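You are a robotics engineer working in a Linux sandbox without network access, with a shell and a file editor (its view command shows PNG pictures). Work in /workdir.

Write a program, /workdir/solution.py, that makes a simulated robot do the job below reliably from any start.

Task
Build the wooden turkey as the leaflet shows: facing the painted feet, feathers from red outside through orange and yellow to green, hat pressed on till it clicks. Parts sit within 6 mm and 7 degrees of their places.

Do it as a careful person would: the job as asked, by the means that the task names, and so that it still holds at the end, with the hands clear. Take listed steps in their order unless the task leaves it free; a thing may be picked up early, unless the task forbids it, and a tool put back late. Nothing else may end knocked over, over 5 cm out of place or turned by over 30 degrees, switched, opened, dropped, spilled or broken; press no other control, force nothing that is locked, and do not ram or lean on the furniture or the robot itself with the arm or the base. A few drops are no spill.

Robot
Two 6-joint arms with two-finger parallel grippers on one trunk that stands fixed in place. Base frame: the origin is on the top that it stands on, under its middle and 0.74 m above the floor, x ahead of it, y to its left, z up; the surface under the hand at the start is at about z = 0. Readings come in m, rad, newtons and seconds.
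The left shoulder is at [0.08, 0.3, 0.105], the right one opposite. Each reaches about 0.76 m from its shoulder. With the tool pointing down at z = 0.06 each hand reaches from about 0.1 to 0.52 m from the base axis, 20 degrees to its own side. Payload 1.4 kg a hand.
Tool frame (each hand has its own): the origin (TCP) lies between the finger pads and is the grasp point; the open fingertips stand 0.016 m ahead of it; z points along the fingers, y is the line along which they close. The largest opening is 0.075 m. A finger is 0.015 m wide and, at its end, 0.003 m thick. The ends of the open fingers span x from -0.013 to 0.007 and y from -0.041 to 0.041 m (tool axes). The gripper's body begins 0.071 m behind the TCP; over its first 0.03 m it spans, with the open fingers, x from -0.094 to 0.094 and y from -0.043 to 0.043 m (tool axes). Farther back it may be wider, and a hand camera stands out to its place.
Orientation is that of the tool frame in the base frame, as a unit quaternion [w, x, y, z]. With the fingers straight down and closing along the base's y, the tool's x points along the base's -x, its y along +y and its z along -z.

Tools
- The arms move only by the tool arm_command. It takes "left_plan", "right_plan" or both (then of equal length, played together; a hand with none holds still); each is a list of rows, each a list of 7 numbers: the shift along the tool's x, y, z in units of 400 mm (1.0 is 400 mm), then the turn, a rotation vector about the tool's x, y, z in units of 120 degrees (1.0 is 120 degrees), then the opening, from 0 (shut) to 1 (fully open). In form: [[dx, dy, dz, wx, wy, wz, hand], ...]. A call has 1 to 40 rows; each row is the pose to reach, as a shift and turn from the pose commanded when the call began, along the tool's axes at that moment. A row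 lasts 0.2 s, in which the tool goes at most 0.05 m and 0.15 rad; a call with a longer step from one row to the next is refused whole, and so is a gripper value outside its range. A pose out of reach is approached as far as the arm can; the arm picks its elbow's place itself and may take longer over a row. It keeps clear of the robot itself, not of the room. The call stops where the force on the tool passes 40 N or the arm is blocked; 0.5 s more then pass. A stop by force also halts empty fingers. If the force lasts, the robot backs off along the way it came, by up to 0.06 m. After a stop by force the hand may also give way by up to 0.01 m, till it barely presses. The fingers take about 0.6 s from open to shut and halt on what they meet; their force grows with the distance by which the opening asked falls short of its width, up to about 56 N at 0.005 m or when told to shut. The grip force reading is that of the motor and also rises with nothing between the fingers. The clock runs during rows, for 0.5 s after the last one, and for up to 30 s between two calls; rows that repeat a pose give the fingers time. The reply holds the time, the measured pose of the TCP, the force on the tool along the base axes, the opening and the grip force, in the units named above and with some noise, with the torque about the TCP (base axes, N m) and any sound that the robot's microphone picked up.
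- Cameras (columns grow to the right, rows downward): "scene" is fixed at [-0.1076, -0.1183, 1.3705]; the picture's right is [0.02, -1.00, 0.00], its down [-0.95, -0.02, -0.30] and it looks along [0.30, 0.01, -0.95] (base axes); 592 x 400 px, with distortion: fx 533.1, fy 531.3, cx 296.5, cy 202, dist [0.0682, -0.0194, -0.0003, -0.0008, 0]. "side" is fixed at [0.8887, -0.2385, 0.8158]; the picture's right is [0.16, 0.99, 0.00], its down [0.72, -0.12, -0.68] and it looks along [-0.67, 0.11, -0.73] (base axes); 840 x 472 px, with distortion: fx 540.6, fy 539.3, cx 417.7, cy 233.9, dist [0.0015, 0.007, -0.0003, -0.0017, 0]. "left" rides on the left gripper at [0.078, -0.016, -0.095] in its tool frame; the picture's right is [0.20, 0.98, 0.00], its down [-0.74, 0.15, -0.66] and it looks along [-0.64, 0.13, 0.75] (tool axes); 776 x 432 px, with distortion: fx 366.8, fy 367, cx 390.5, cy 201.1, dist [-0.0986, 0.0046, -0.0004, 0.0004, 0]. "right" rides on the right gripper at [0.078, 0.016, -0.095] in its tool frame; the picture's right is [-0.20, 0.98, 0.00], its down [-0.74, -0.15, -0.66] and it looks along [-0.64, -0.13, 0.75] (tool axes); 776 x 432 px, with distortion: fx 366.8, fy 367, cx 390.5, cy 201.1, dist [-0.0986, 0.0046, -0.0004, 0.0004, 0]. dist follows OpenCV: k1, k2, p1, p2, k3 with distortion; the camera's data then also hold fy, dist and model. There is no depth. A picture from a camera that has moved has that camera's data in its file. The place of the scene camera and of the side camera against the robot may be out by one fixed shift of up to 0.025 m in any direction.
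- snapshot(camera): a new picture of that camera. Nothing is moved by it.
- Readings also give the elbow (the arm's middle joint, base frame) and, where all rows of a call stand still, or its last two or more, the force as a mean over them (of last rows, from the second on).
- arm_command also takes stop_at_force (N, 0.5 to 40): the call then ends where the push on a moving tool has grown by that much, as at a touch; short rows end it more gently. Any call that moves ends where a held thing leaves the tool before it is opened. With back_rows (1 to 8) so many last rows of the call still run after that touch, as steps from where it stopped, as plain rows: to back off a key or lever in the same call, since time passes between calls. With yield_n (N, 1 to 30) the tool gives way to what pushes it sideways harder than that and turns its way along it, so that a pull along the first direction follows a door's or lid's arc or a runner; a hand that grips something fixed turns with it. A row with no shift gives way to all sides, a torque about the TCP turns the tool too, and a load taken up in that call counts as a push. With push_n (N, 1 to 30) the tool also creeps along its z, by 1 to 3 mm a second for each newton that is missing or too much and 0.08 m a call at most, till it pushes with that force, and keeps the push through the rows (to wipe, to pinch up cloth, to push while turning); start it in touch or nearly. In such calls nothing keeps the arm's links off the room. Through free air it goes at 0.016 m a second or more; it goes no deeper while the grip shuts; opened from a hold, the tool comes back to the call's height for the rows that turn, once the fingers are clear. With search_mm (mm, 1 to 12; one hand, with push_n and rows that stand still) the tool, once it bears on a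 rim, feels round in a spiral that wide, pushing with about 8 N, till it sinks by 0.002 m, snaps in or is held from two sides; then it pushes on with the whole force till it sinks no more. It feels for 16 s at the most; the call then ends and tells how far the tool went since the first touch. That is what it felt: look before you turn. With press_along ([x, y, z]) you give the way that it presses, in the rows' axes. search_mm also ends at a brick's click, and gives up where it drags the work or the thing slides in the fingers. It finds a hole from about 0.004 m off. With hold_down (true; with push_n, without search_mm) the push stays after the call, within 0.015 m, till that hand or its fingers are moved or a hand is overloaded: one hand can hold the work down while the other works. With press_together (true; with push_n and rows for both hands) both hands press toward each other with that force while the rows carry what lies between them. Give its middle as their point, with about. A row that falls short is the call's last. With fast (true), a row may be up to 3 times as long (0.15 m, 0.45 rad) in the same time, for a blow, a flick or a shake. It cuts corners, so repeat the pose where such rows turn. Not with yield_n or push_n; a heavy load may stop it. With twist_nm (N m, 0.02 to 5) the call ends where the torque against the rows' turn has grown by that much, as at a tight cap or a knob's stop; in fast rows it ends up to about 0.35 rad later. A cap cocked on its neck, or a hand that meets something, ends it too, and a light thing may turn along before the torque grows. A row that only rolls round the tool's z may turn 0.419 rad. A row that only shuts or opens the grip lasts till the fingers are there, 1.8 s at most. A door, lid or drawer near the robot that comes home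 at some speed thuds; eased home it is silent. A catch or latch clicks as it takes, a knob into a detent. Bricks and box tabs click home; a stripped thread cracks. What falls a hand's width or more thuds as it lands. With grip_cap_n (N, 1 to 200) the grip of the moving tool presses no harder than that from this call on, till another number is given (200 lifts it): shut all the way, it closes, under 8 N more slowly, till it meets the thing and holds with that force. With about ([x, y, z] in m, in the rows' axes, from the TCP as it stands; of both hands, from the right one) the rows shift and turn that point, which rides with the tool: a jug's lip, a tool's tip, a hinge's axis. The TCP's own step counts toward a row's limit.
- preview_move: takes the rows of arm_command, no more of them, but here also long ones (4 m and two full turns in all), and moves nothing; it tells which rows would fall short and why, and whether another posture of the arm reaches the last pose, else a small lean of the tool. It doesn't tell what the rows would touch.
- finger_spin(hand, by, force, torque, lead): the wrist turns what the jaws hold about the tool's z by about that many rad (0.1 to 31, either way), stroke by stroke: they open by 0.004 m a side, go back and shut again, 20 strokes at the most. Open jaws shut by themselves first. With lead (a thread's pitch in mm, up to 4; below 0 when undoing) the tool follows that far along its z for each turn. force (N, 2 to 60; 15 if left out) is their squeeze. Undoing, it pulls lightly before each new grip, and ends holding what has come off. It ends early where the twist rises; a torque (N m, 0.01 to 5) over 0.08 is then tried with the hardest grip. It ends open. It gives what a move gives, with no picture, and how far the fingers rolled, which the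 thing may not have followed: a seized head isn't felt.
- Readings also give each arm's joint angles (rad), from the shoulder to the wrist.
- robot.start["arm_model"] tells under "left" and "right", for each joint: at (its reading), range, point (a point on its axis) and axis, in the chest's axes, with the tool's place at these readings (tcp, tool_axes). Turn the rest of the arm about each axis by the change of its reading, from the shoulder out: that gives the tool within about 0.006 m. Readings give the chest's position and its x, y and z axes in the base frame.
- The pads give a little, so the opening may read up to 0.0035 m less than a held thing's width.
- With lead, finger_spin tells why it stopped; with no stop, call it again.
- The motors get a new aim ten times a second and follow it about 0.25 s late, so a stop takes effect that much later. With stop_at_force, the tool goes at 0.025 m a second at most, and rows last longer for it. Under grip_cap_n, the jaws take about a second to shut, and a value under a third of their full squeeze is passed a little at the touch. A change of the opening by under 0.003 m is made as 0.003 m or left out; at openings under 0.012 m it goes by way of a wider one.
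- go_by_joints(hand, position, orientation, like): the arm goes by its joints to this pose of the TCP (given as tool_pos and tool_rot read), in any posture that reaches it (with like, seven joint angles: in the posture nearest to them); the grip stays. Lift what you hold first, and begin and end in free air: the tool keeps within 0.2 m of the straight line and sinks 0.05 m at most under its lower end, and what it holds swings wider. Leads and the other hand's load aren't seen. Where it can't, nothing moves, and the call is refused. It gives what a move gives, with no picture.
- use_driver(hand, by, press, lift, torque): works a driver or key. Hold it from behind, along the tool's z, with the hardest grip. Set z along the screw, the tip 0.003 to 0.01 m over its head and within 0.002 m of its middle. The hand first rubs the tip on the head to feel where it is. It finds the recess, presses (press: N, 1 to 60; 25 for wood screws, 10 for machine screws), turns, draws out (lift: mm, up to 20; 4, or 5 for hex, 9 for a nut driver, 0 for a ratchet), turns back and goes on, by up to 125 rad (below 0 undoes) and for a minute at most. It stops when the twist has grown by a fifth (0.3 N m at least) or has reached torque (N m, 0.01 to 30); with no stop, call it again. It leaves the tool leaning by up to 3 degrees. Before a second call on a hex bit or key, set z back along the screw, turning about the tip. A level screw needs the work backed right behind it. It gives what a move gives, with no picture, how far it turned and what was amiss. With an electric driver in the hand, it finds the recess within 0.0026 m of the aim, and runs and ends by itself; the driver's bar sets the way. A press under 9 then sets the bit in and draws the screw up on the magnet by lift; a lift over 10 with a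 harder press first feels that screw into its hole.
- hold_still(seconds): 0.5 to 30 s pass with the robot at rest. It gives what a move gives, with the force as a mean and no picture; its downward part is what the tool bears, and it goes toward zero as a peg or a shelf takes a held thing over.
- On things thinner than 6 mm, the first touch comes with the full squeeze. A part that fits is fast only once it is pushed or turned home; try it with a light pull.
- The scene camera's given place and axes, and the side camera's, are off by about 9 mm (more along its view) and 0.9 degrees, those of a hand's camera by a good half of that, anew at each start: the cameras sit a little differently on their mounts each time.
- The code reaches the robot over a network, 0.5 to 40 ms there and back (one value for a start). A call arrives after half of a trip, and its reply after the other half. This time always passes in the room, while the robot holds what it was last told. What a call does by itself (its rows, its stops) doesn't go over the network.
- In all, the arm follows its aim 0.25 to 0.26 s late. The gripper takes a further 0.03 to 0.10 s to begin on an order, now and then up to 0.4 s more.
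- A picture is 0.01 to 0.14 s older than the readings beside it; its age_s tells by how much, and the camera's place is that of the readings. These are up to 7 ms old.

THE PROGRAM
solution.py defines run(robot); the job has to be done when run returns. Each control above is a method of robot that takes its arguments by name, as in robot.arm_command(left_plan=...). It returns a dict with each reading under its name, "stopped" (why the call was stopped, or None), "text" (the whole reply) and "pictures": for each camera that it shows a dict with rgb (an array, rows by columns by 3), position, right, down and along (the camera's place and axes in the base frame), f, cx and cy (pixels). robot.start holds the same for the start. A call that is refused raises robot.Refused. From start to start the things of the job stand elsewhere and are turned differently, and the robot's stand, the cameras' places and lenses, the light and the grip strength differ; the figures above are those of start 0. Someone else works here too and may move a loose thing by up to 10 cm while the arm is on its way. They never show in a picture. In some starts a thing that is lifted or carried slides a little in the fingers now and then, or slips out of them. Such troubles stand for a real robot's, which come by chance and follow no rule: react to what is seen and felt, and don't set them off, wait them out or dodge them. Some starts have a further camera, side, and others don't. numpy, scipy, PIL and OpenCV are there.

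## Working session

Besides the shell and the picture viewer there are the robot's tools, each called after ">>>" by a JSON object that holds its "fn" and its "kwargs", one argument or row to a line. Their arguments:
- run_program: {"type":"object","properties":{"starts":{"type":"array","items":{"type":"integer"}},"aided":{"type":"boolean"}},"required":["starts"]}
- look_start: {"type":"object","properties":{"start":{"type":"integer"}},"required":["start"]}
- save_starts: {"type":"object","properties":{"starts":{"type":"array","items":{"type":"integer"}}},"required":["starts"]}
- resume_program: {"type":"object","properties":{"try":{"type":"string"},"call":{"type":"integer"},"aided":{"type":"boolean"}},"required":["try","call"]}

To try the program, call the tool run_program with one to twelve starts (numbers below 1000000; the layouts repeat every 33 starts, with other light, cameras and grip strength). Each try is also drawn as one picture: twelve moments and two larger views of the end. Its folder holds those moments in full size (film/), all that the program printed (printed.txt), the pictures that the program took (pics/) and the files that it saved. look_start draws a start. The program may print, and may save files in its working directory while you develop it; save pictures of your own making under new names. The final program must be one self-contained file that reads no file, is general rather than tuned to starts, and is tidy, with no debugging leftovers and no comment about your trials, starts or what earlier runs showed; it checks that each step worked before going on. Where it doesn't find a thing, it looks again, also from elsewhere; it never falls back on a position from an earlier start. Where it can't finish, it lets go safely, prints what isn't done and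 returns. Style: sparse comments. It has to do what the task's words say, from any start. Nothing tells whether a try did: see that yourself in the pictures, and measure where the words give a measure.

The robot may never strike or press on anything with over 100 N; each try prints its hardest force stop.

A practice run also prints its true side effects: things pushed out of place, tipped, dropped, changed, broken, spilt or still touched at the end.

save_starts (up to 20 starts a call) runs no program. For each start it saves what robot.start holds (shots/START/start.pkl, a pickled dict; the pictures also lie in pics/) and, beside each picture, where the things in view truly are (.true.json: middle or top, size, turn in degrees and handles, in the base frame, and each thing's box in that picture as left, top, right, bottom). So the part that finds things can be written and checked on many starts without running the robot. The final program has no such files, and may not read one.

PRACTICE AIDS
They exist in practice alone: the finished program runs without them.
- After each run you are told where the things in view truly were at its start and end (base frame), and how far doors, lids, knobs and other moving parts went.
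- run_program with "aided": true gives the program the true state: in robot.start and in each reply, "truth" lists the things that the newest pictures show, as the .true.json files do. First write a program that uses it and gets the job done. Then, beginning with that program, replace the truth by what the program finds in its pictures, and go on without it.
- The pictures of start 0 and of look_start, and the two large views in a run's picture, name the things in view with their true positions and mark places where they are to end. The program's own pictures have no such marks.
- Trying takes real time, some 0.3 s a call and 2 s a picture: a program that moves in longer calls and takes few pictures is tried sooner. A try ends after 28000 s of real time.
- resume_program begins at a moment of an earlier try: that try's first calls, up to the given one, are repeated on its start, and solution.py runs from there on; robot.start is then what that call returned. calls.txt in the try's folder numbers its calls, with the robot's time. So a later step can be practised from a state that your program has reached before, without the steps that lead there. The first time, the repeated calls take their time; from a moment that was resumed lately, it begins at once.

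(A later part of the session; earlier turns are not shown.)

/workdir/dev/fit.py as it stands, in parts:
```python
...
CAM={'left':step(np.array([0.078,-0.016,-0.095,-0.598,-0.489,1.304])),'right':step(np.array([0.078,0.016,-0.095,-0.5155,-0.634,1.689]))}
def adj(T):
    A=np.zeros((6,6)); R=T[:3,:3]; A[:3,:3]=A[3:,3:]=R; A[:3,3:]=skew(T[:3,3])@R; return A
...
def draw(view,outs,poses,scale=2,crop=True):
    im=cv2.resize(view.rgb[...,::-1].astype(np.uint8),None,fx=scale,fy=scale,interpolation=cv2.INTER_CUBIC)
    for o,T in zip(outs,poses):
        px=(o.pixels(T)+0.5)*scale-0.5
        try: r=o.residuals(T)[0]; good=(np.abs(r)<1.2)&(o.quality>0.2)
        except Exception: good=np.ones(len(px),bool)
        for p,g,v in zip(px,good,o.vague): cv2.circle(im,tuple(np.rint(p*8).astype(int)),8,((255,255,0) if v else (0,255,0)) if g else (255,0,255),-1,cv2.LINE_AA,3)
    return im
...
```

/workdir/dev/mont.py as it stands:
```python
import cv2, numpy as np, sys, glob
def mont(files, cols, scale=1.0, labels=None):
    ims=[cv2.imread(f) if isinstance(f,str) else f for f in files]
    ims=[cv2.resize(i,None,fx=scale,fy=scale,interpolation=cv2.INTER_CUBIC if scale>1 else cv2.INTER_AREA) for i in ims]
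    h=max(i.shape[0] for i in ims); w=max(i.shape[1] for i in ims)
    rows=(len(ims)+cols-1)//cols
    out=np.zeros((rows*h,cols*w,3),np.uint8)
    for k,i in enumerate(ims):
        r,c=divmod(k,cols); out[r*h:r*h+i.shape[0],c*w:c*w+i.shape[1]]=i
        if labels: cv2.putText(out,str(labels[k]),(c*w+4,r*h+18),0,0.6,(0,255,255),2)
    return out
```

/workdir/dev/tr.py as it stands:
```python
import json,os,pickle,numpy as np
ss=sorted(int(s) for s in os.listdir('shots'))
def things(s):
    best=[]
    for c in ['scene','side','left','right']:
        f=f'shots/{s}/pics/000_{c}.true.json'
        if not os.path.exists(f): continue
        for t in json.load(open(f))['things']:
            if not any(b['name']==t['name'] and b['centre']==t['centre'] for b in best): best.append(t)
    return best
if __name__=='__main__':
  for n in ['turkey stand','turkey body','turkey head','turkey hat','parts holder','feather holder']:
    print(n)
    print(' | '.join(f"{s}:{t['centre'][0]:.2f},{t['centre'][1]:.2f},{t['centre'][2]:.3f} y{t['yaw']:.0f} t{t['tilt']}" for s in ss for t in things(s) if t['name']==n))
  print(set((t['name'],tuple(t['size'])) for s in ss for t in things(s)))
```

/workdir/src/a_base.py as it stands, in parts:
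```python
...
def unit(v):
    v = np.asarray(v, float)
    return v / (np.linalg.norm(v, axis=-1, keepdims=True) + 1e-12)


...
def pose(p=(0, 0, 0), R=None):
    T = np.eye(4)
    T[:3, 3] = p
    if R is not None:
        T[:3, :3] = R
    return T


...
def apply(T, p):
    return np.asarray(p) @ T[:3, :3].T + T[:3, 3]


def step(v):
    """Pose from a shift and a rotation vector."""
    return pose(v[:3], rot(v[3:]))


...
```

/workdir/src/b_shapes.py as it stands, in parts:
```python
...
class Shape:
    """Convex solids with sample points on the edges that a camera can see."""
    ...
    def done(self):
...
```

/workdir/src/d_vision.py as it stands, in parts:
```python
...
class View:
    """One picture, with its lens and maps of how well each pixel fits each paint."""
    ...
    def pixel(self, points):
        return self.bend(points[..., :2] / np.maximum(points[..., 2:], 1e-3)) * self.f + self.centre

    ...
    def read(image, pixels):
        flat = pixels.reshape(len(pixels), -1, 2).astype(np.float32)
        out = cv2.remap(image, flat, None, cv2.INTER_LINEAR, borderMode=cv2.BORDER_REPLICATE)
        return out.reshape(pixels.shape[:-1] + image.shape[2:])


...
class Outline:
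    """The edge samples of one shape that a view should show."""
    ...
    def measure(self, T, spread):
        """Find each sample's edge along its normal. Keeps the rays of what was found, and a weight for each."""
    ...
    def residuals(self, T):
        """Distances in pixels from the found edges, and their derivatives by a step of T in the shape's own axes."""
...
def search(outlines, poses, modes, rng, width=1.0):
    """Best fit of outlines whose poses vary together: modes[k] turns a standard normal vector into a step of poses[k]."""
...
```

View /workdir/dev/a.png

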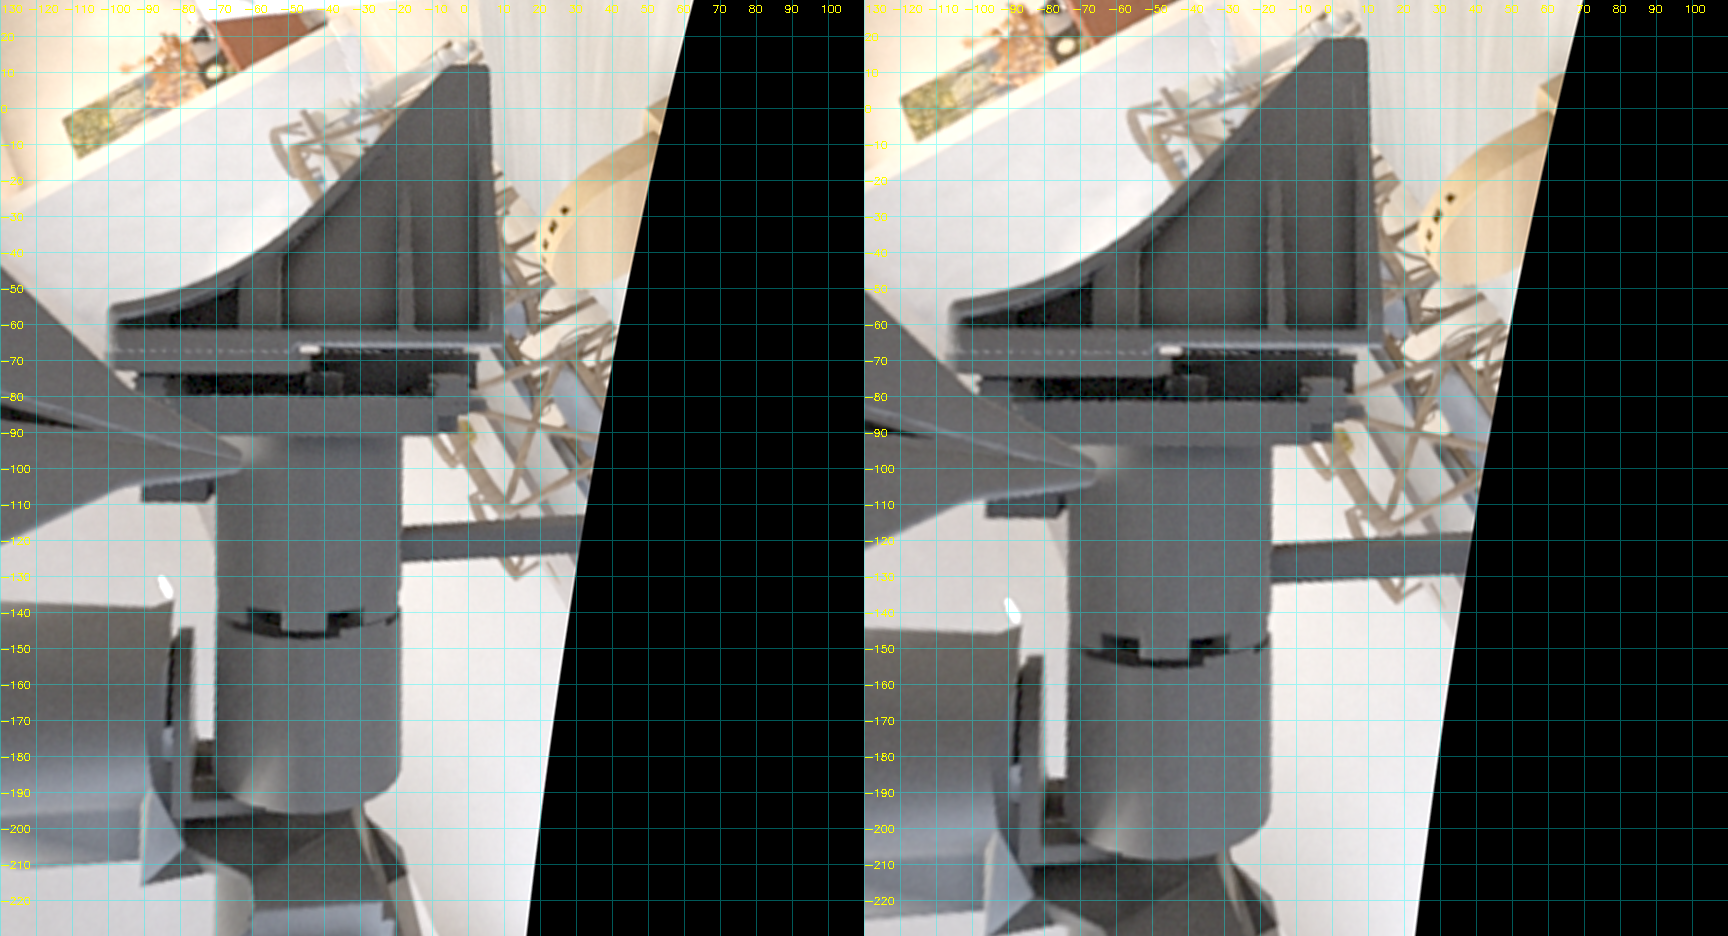

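View /workdir/dev/b.png

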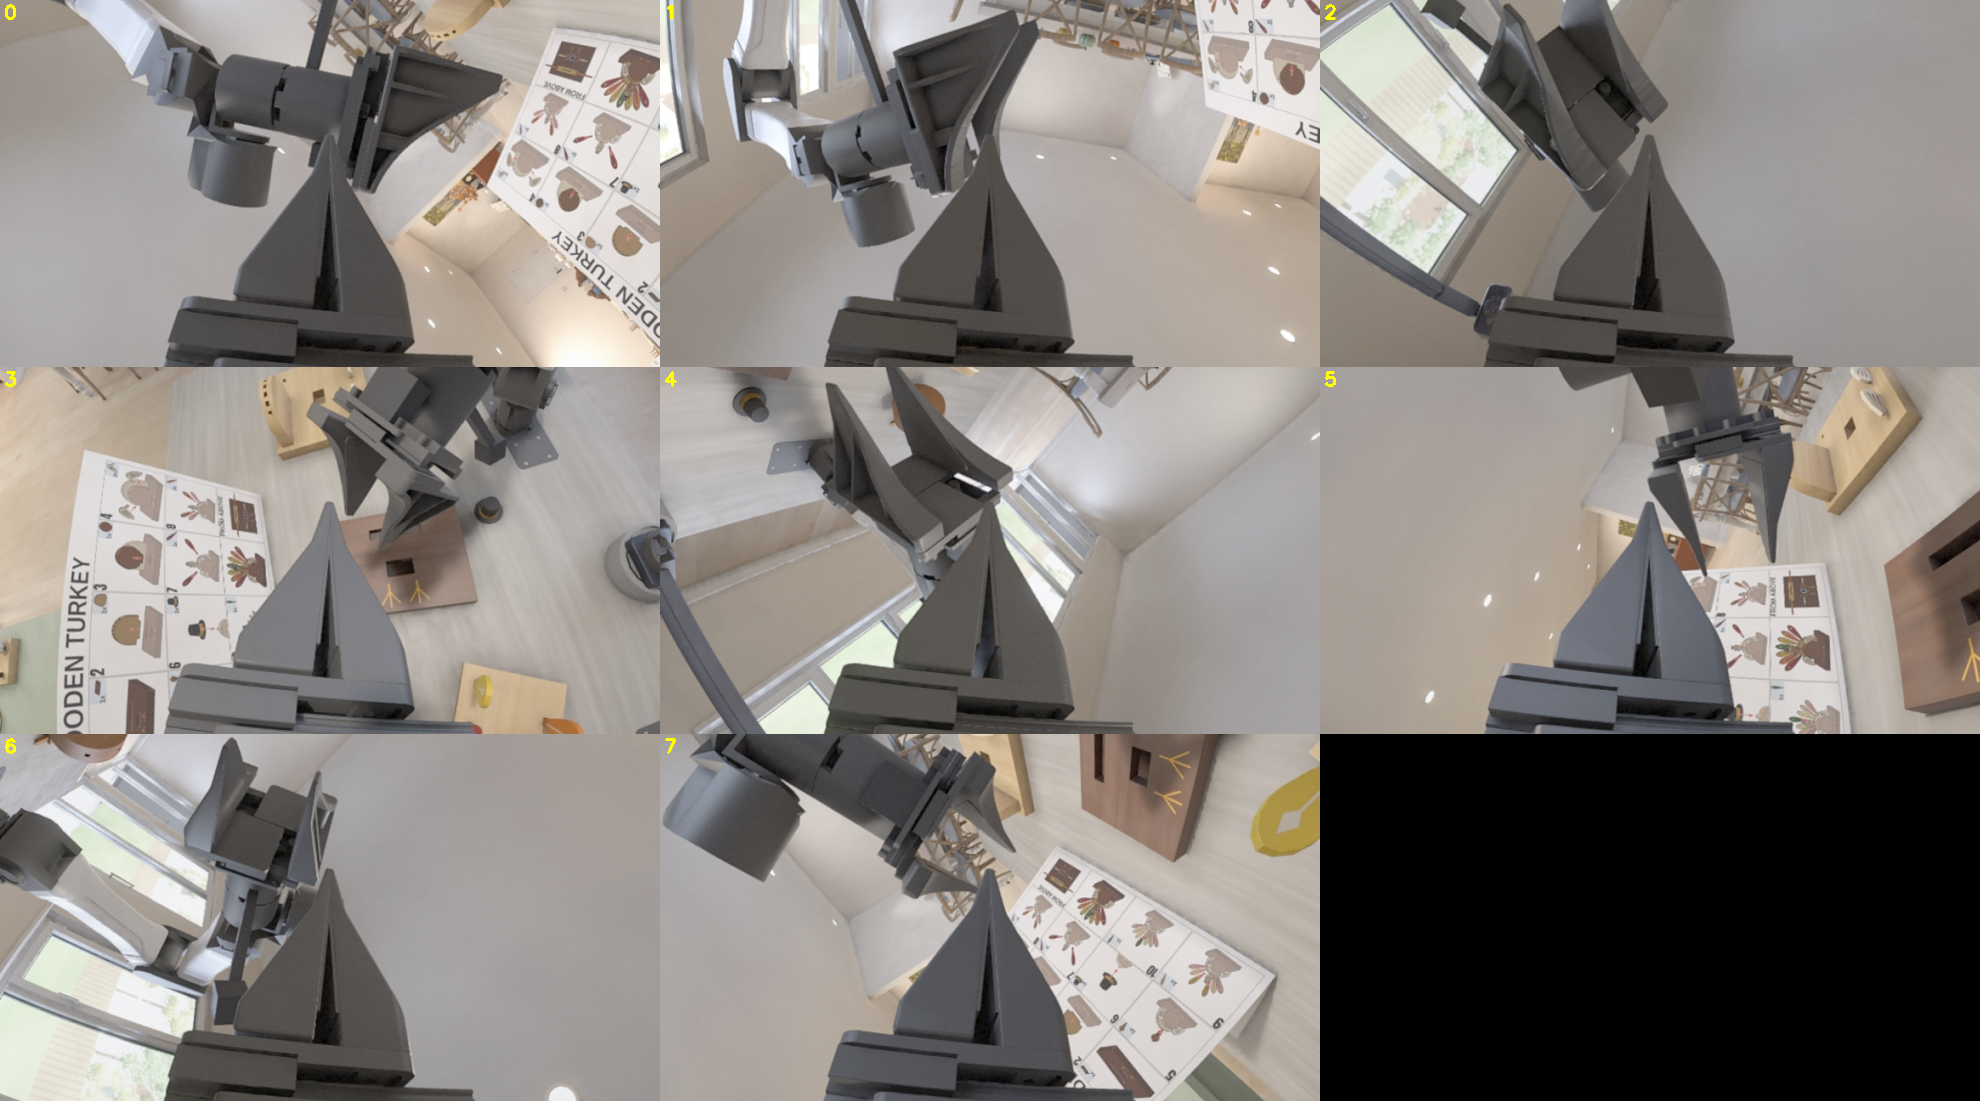

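```bash
cd /workdir/dev; cat > g2.py <<'EOF'
from fit import *
import copy,os,tr_
from scipy.spatial import cKDTree
F0=dict(z0=15,p0=6,m0=-6,y0=2.7,z1=-3,p1=7,m1=-21,y1=7,z2=-30,p2=8,m2=-46,y2=16,z3=-56,p3=8.5,y3=25,z4=-66,y4=26,c3=4)
def finger(g,s):
    def ring(z,p,m,y,ym,c): return [(p,s*y,z),(p,s*c,z),(p-2*c-0.5,0,z),(m,0,z),(m,s*ym,z)]
    R=[ring(g['z0'],g['p0'],g['m0'],g['y0'],g['y0'],0.3),ring(g['z1'],g['p1'],g['m1'],g['y1'],g['y1']*0.8,0.4),ring(g['z2'],g['p2'],g['m2'],g['y2'],g['y2']*0.7,g['c3']*0.5),
       ring(g['z3'],g['p3'],-70,g['y3'],18,g['c3']),ring(g['z4'],g['p3'],-70,g['y4'],20,g['c3']+0.5)]
    sh=Shape().add(R[0]+R[1],'black').add(R[1]+R[2]+R[3]+R[4],'black')
    sh.done(); sh.rank[(sh.points[:,2]<-0.0645)|(sh.points[:,0]<-0.046)]=1e9
    return sh
BLOCK=Shape().add(box((-95,8),(-50,50),(-90,-67)),'black',False).done()
F=pickle.load(open('F.pkl','rb')) if os.path.exists('F.pkl') else dict(F0)
pics=[]
for s in tr_.ss:
    S=pickle.load(open(f'../shots/{s}/start.pkl','rb'))
    for h in HANDS: pics.append(dict(id=(s,h),h=h,w=S[h+'_gripper_width'],v=View(h,S['pictures'][h],np.array([0.05,0.05,4.9,1])*0.1)))
for s in pickle.load(open('/workdir/runs/011_start0/shots.pkl','rb'))['shots']:
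    h=s['cam']
    if h!='side': pics.append(dict(id=(0,h),h=h,w=s['last'][h+'_gripper_width'],v=View(h,s['pic'],np.array([0.05,0.05,4.9,1])*0.1)))
M=pickle.load(open('M.pkl','rb')) if os.path.exists('M.pkl') else {p['id']:np.zeros(6) for p in pics}
SG=np.array([0.0035]*3+[0.006]*3)
ids={i:6*j for j,i in enumerate(M)}; pid={p:6*len(M)+j for j,p in enumerate(F)}; N=6*len(M)+len(F)
for it,spread in enumerate([6,5,4,3,2,1.5,1.2,1]):
    S={s:finger(F,s) for s in (-1,1)}; dP={}
    for s in S:
        out=[]
        for p in F:
            F2=dict(F); F2[p]+=0.01; s2=finger(F2,s)
            key=lambda s:np.hstack([s.points,(s.n1+s.n2)*0.003,np.abs(unit(s.tangent))*0.003])
            j=cKDTree(key(s2)).query(key(S[s]))[1]; d=(s2.points[j]-S[s].points)/0.01
            t=unit(S[s].tangent); d-=t*(d*t).sum(1,keepdims=True); d[np.linalg.norm(d,axis=1)>0.004]=0; out.append(d)
        dP[s]=np.stack(out,-1)
    H=np.zeros((N,N)); b=np.zeros(N); tot=[]
    for i,o in ids.items(): H[o:o+6,o:o+6]+=np.diag(1/SG**2); b[o:o+6]-=M[i]/SG**2
    for p,o in pid.items(): H[o,o]+=1/3**2+1; b[o]-=(F[p]-F0[p])/3**2
    for pc in pics:
        def setup():
            C=inv(CAM[pc['h']]@step(M[pc['id']])); Ts=[C@pose([0,s*pc['w']/2,0]) for s in S]
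            scene=[(S[s],T) for s,T in zip(S,Ts)]+[(BLOCK,C)]
            outs=[Outline(pc['v'],S[s],T,scene,4) for s,T in zip(S,Ts)]
            for o in outs: o.weight[o.vague]=0
            return Ts,outs
        Ts,outs=setup()
        if it in(0,2) and pc['w']>0.07:
            modes=[-adj(inv(T))@np.diag(SG) for T in Ts]; z=search(outs,Ts,modes,rng); M[pc['id']]=M[pc['id']]+z*SG; Ts,outs=setup()
        pc['outs'],pc['Ts']=outs,Ts
        for s,T,o in zip(S,Ts,outs):
            o.measure(T,spread); r,J=o.residuals(T)
            Jf=np.hstack([-J@adj(inv(T)),np.einsum('ni,nip->np',J[:,:3],dP[s][o.index])]); ix=np.r_[ids[pc['id']]:ids[pc['id']]+6,list(pid.values())]
            w=o.quality*o.weight/(1+(r/(0.6*spread))**2)**2/2**2
            H[np.ix_(ix,ix)]+=Jf.T@(Jf*w[:,None]); b[ix]+=Jf.T@(w*r); tot.append(r[(o.quality>0.2)&(o.weight>0)])
    dx=np.linalg.solve(H,b)
    for i,o in ids.items(): M[i]=M[i]+dx[o:o+6]
    for p,o in pid.items(): F[p]+=dx[o]
    r=np.concatenate(tot); print(it,len(r),np.median(np.abs(r)).round(3),(np.abs(r)<1).mean().round(3),end=' | ')
sd=np.sqrt(np.diag(np.linalg.inv(H))); print(); print(' '.join(f'{p}={F[p]:.2f}({sd[o]:.1f})' for p,o in pid.items()))
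for h in HANDS:
    m=np.array([M[i] for i in M if i[1]==h])*1e3; print(h,m.mean(0),m.std(0),'start0',M[0,h]*1e3,'start5',M[5,h]*1e3,sd[ids[5,h]:ids[5,h]+6]*1e3)
pickle.dump(F,open('F.pkl','wb')); pickle.dump(M,open('M.pkl','wb'))
cv2.imwrite('a.png',mont([draw(p['v'],p['outs'],p['Ts'],1.5)[150:,100:1100] for p in (pics[2],pics[9],pics[60],pics[63],pics[66],pics[69])],2))
EOF
sed "s#'shots'#'../shots'#; s#f'shots/#f'../shots/#" tr.py > tr_.py; time python3 g2.py; time python3 g2.py
```

```text
0 16982 1.849 0.295 | 1 17255 1.128 0.462 | 2 16826 0.976 0.509 | 3 16602 0.617 0.687 | 4 16574 0.49 0.741 | 5 16269 0.39 0.78 | 6 15740 0.333 0.798 | 7 15401 0.283 0.831 | 
z0=15.23(0.4) p0=5.61(0.3) m0=-7.02(0.3) y0=2.77(0.1) z1=-12.50(0.4) p1=6.98(0.3) m1=-27.18(0.4) y1=6.30(0.1) z2=-41.35(0.9) p2=7.29(0.3) m2=-44.80(0.9) y2=18.00(0.4) z3=-55.37(0.4) p3=7.24(0.3) y3=23.80(0.1) z4=-66.17(0.9) y4=23.61(0.1) c3=5.39(0.9)
left [ 0.12 -0.51  0.74  0.23 -0.88 -1.99] [2.53 3.15 5.26 3.81 2.28 3.91] start0 [ 2.94 -0.65 -4.29 -0.38 -4.12 -3.86] start5 [ 3.71 -2.72 -2.49  3.4  -0.14 -5.03] [0.74 0.51 0.48 3.66 4.93 2.95]
right [0.13 1.31 0.97 0.94 1.99 3.81] [2.54 3.52 4.86 3.   2.21 4.33] start0 [ 0.71 -1.7   2.52  3.74  6.55 -6.05] start5 [ 1.16  1.37 -2.45  4.64  2.35  3.93] [0.74 0.52 0.5  3.79 4.97 3.07]
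0 16828 0.801 0.622 | 1 17062 0.423 0.774 | 2 16750 0.733 0.67 | 3 16684 0.411 0.792 | 4 16304 0.37 0.799 | 5 16335 0.334 0.786 | 6 16248 0.31 0.783 | 7 15886 0.28 0.8 | 
z0=15.33(0.3) p0=5.81(0.3) m0=-7.29(0.3) y0=2.60(0.1) z1=-13.60(0.4) p1=7.35(0.3) m1=-27.77(0.3) y1=6.51(0.1) z2=-46.28(0.5) p2=7.99(0.3) m2=-45.48(0.9) y2=19.50(0.2) z3=-55.22(0.4) p3=6.01(0.3) y3=24.71(0.1) z4=-66.00(0.9) y4=23.95(0.2) c3=6.14(0.9)
left [ 0.19 -0.65  0.75  0.48 -0.86 -2.71] [2.53 3.11 5.29 3.88 2.07 3.95] start0 [ 2.44 -1.12 -4.19 -2.97  0.19 -3.98] start5 [ 3.78 -2.8  -2.41  4.34 -0.35 -5.62] [0.73 0.5  0.47 3.65 4.86 2.98]
right [0.03 1.16 0.98 1.05 2.26 4.5 ] [2.55 3.5  4.89 2.97 2.19 4.32] start0 [ 0.68 -1.81  2.53  4.14  6.43 -4.73] start5 [ 1.08  1.26 -2.57  4.73  2.68  4.98] [0.74 0.51 0.49 3.74 4.95 3.09]
real	0m17.358s
user	0m15.710s
sys	0m1.351s

real	0m13.504s
user	0m13.167s
sys	0m0.609s
```

View /workdir/dev/a.png

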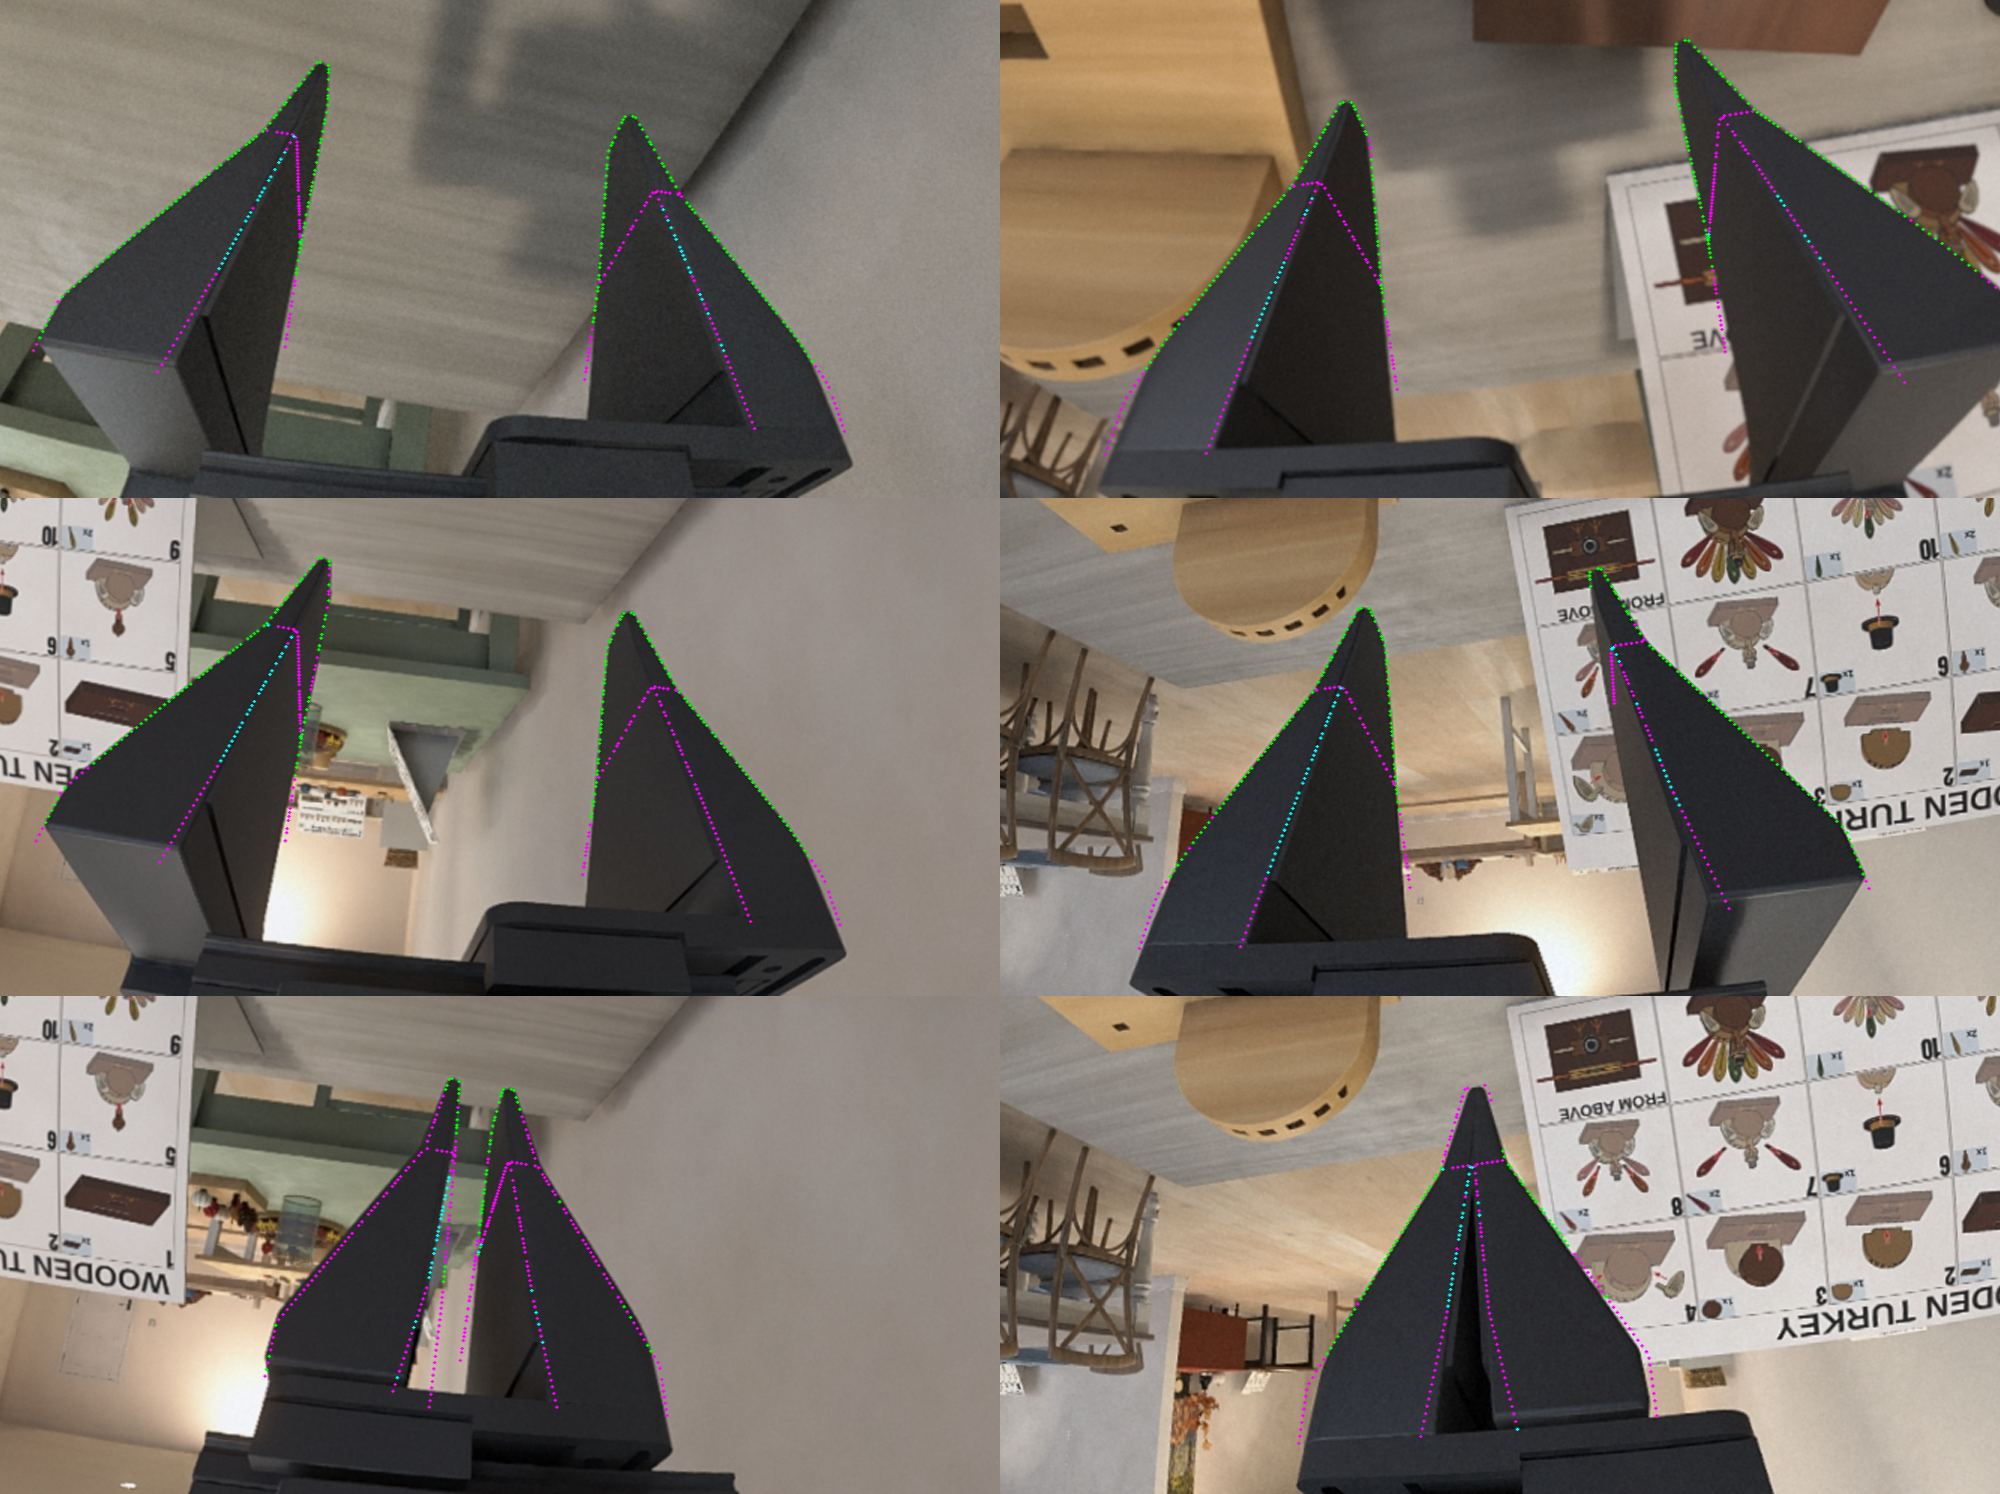

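```bash
cd /workdir/dev; cat > s1.py <<'EOF'
from fit import *
import tr_
ims=[];lab=[]
for s in tr_.ss:
    S=pickle.load(open(f'../shots/{s}/start.pkl','rb')); v=View('scene',S['pictures']['scene'],np.array([0.05,0.05,4.9,1])*0.01)
    v.rgb/=1.3
    T=inv(v.given)@pose(R=np.column_stack([-Y,X,Z]))
    xs=np.arange(-950,1050,5.); ys=np.arange(950,-250,-5.)
    P=np.stack([*np.meshgrid(xs,ys),np.zeros((len(ys),len(xs)))],-1)/1000
    im=cv2.remap(v.rgb*1.3,v.pixel(apply(T,P)).astype(np.float32),None,cv2.INTER_LINEAR).astype(np.uint8)[...,::-1].copy()
    for y in (0.4,0.5,0.6,0.7,0.8): im[::4,int((950-y*1000)/5)]=(0,255,255) if y!=0.5 else (0,0,255)
    ims.append(im); lab.append(s)
    th=tr_.things(s); g=lambda n:[t for t in th if n in t['name']]
    L=g('leaflet'); print(s,'leaf',(L[0]['centre'][:2],L[0]['yaw']) if L else None,'stand',g('stand')[0]['centre'][:2],'quiver',g('feather holder')[0]['centre'][:2],'side' in S['pictures'],end=' | ' if s%2==0 else '\n')
cv2.imwrite('a.png',mont(ims,5,1,lab))
EOF
python3 s1.py
```

```text
0 leaf None stand [0.328, -0.109] quiver [0.272, 0.18] True | 1 leaf None stand [0.401, -0.164] quiver [0.28, 0.098] True
2 leaf None stand [0.367, -0.119] quiver [0.388, 0.275] True | 3 leaf None stand [0.241, -0.159] quiver [0.366, 0.105] True
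4 leaf None stand [0.354, -0.206] quiver [0.262, 0.155] True | 5 leaf ([0.576, -0.16], -91.0) stand [0.34, -0.224] quiver [0.226, 0.092] True
6 leaf None stand [0.359, -0.16] quiver [0.289, 0.114] True | 8 leaf None stand [0.351, -0.091] quiver [0.412, 0.211] True | 9 leaf ([0.582, -0.143], -88.0) stand [0.325, -0.175] quiver [0.344, 0.071] True
10 leaf ([0.674, -0.216], -91.0) stand [0.366, -0.182] quiver [0.379, 0.087] True | 11 leaf None stand [0.356, -0.204] quiver [0.313, 0.153] True
12 leaf None stand [0.377, -0.149] quiver [0.282, 0.109] True | 13 leaf None stand [0.314, -0.173] quiver [0.309, 0.085] True
14 leaf None stand [0.206, -0.056] quiver [0.389, 0.234] True | 15 leaf None stand [0.411, -0.076] quiver [0.327, 0.216] True
16 leaf None stand [0.236, -0.114] quiver [0.382, 0.247] True | 17 leaf None stand [0.276, -0.17] quiver [0.349, 0.132] True
18 leaf None stand [0.241, -0.042] quiver [0.383, 0.194] True | 20 leaf ([0.604, -0.177], -83.0) stand [0.274, -0.159] quiver [0.19, 0.128] True | 21 leaf None stand [0.287, -0.127] quiver [0.341, 0.16] True
22 leaf None stand [0.324, -0.143] quiver [0.288, 0.168] True | 23 leaf ([0.621, -0.263], -90.0) stand [0.319, -0.166] quiver [0.351, 0.085] TrueTraceback (most recent call last):
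  File "/workdir/dev/s1.py", line 14, in <module>
    L=g('leaflet'); print(s,'leaf',(L[0]['centre'][:2],L[0]['yaw']) if L else None,'stand',g('stand')[0]['centre'][:2],'quiver',g('feather holder')[0]['centre'][:2],'side' in S['pictures'],end=' | ' if s%2==0 else '\n')
                                                                                                                                ~~~~~~~~~~~~~~~~~~~^^^
IndexError: list index out of range
```

View /workdir/dev/a.png

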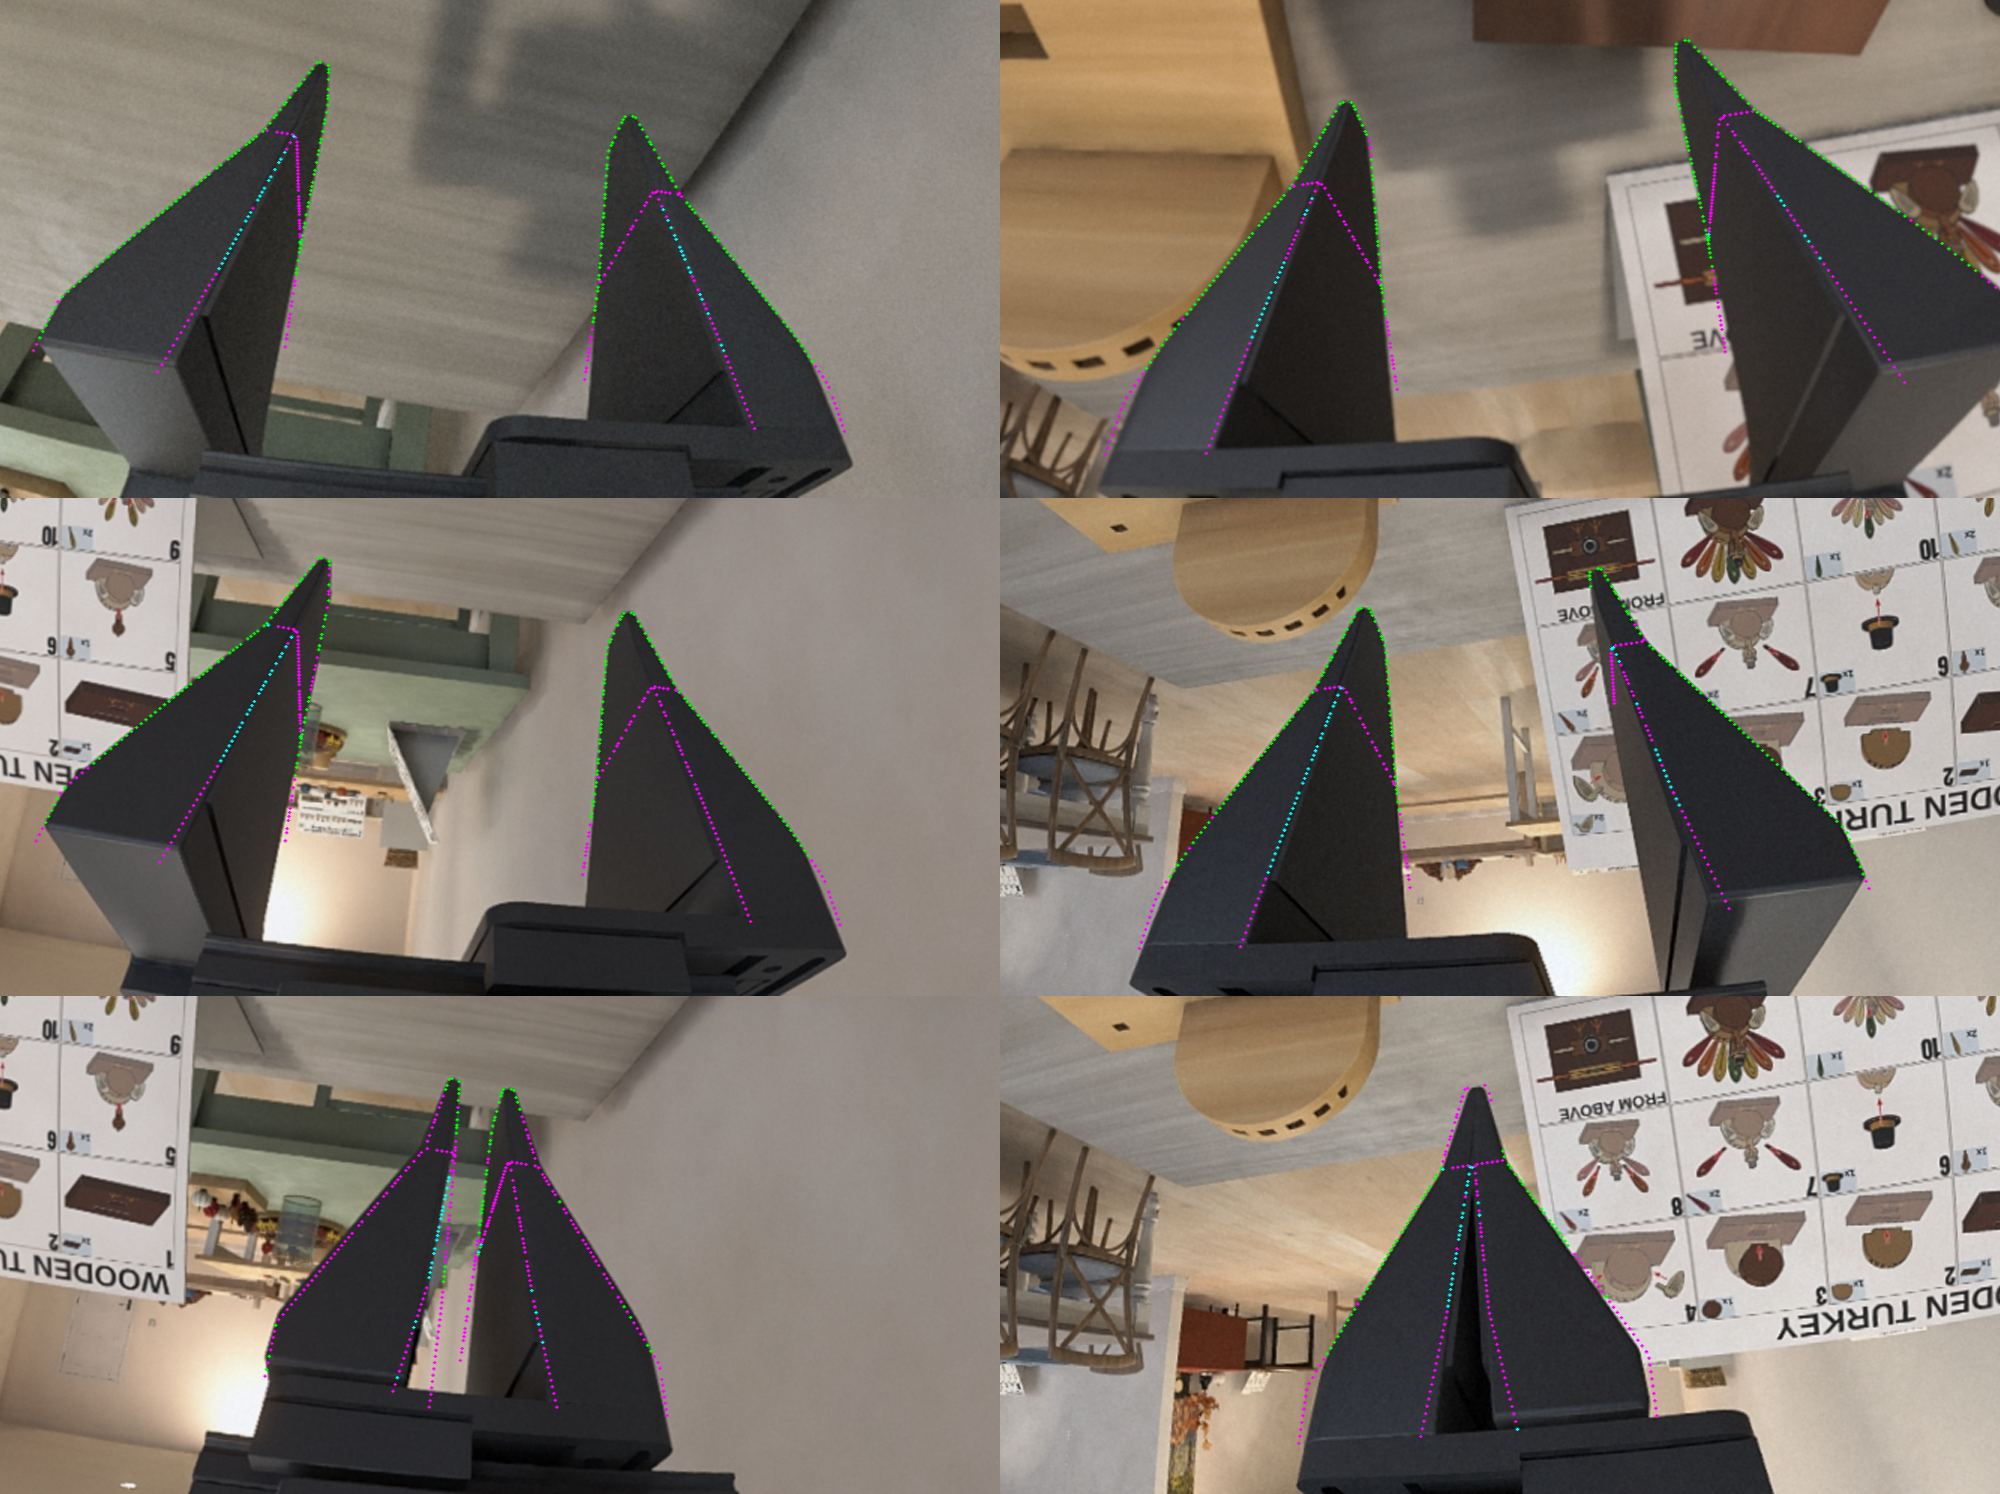

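```bash
cd /workdir/dev; python3 - <<'EOF'
s=open('s1.py').read()
i=s.index("    th=tr_.things(s)"); j=s.index("cv2.imwrite")
s=s[:i]+"    th=tr_.things(s); print(s,len(th),'side' in S['pictures'],end=' | ')\n"+s[j:]
open('s1.py','w').write(s)
EOF
python3 s1.py
```

```text
0 16 True | 1 16 True | 2 16 True | 3 16 True | 4 16 True | 5 16 True | 6 16 True | 8 16 True | 9 16 True | 10 16 True | 11 16 True | 12 16 True | 13 16 True | 14 16 True | 15 16 True | 16 16 True | 17 16 True | 18 16 True | 20 16 True | 21 16 True | 22 16 True | 23 16 True | 24 16 True | 25 16 True | 27 16 True | 28 16 True | 29 16 True | 30 16 True | 40 16 True | 52 16 True | 
```

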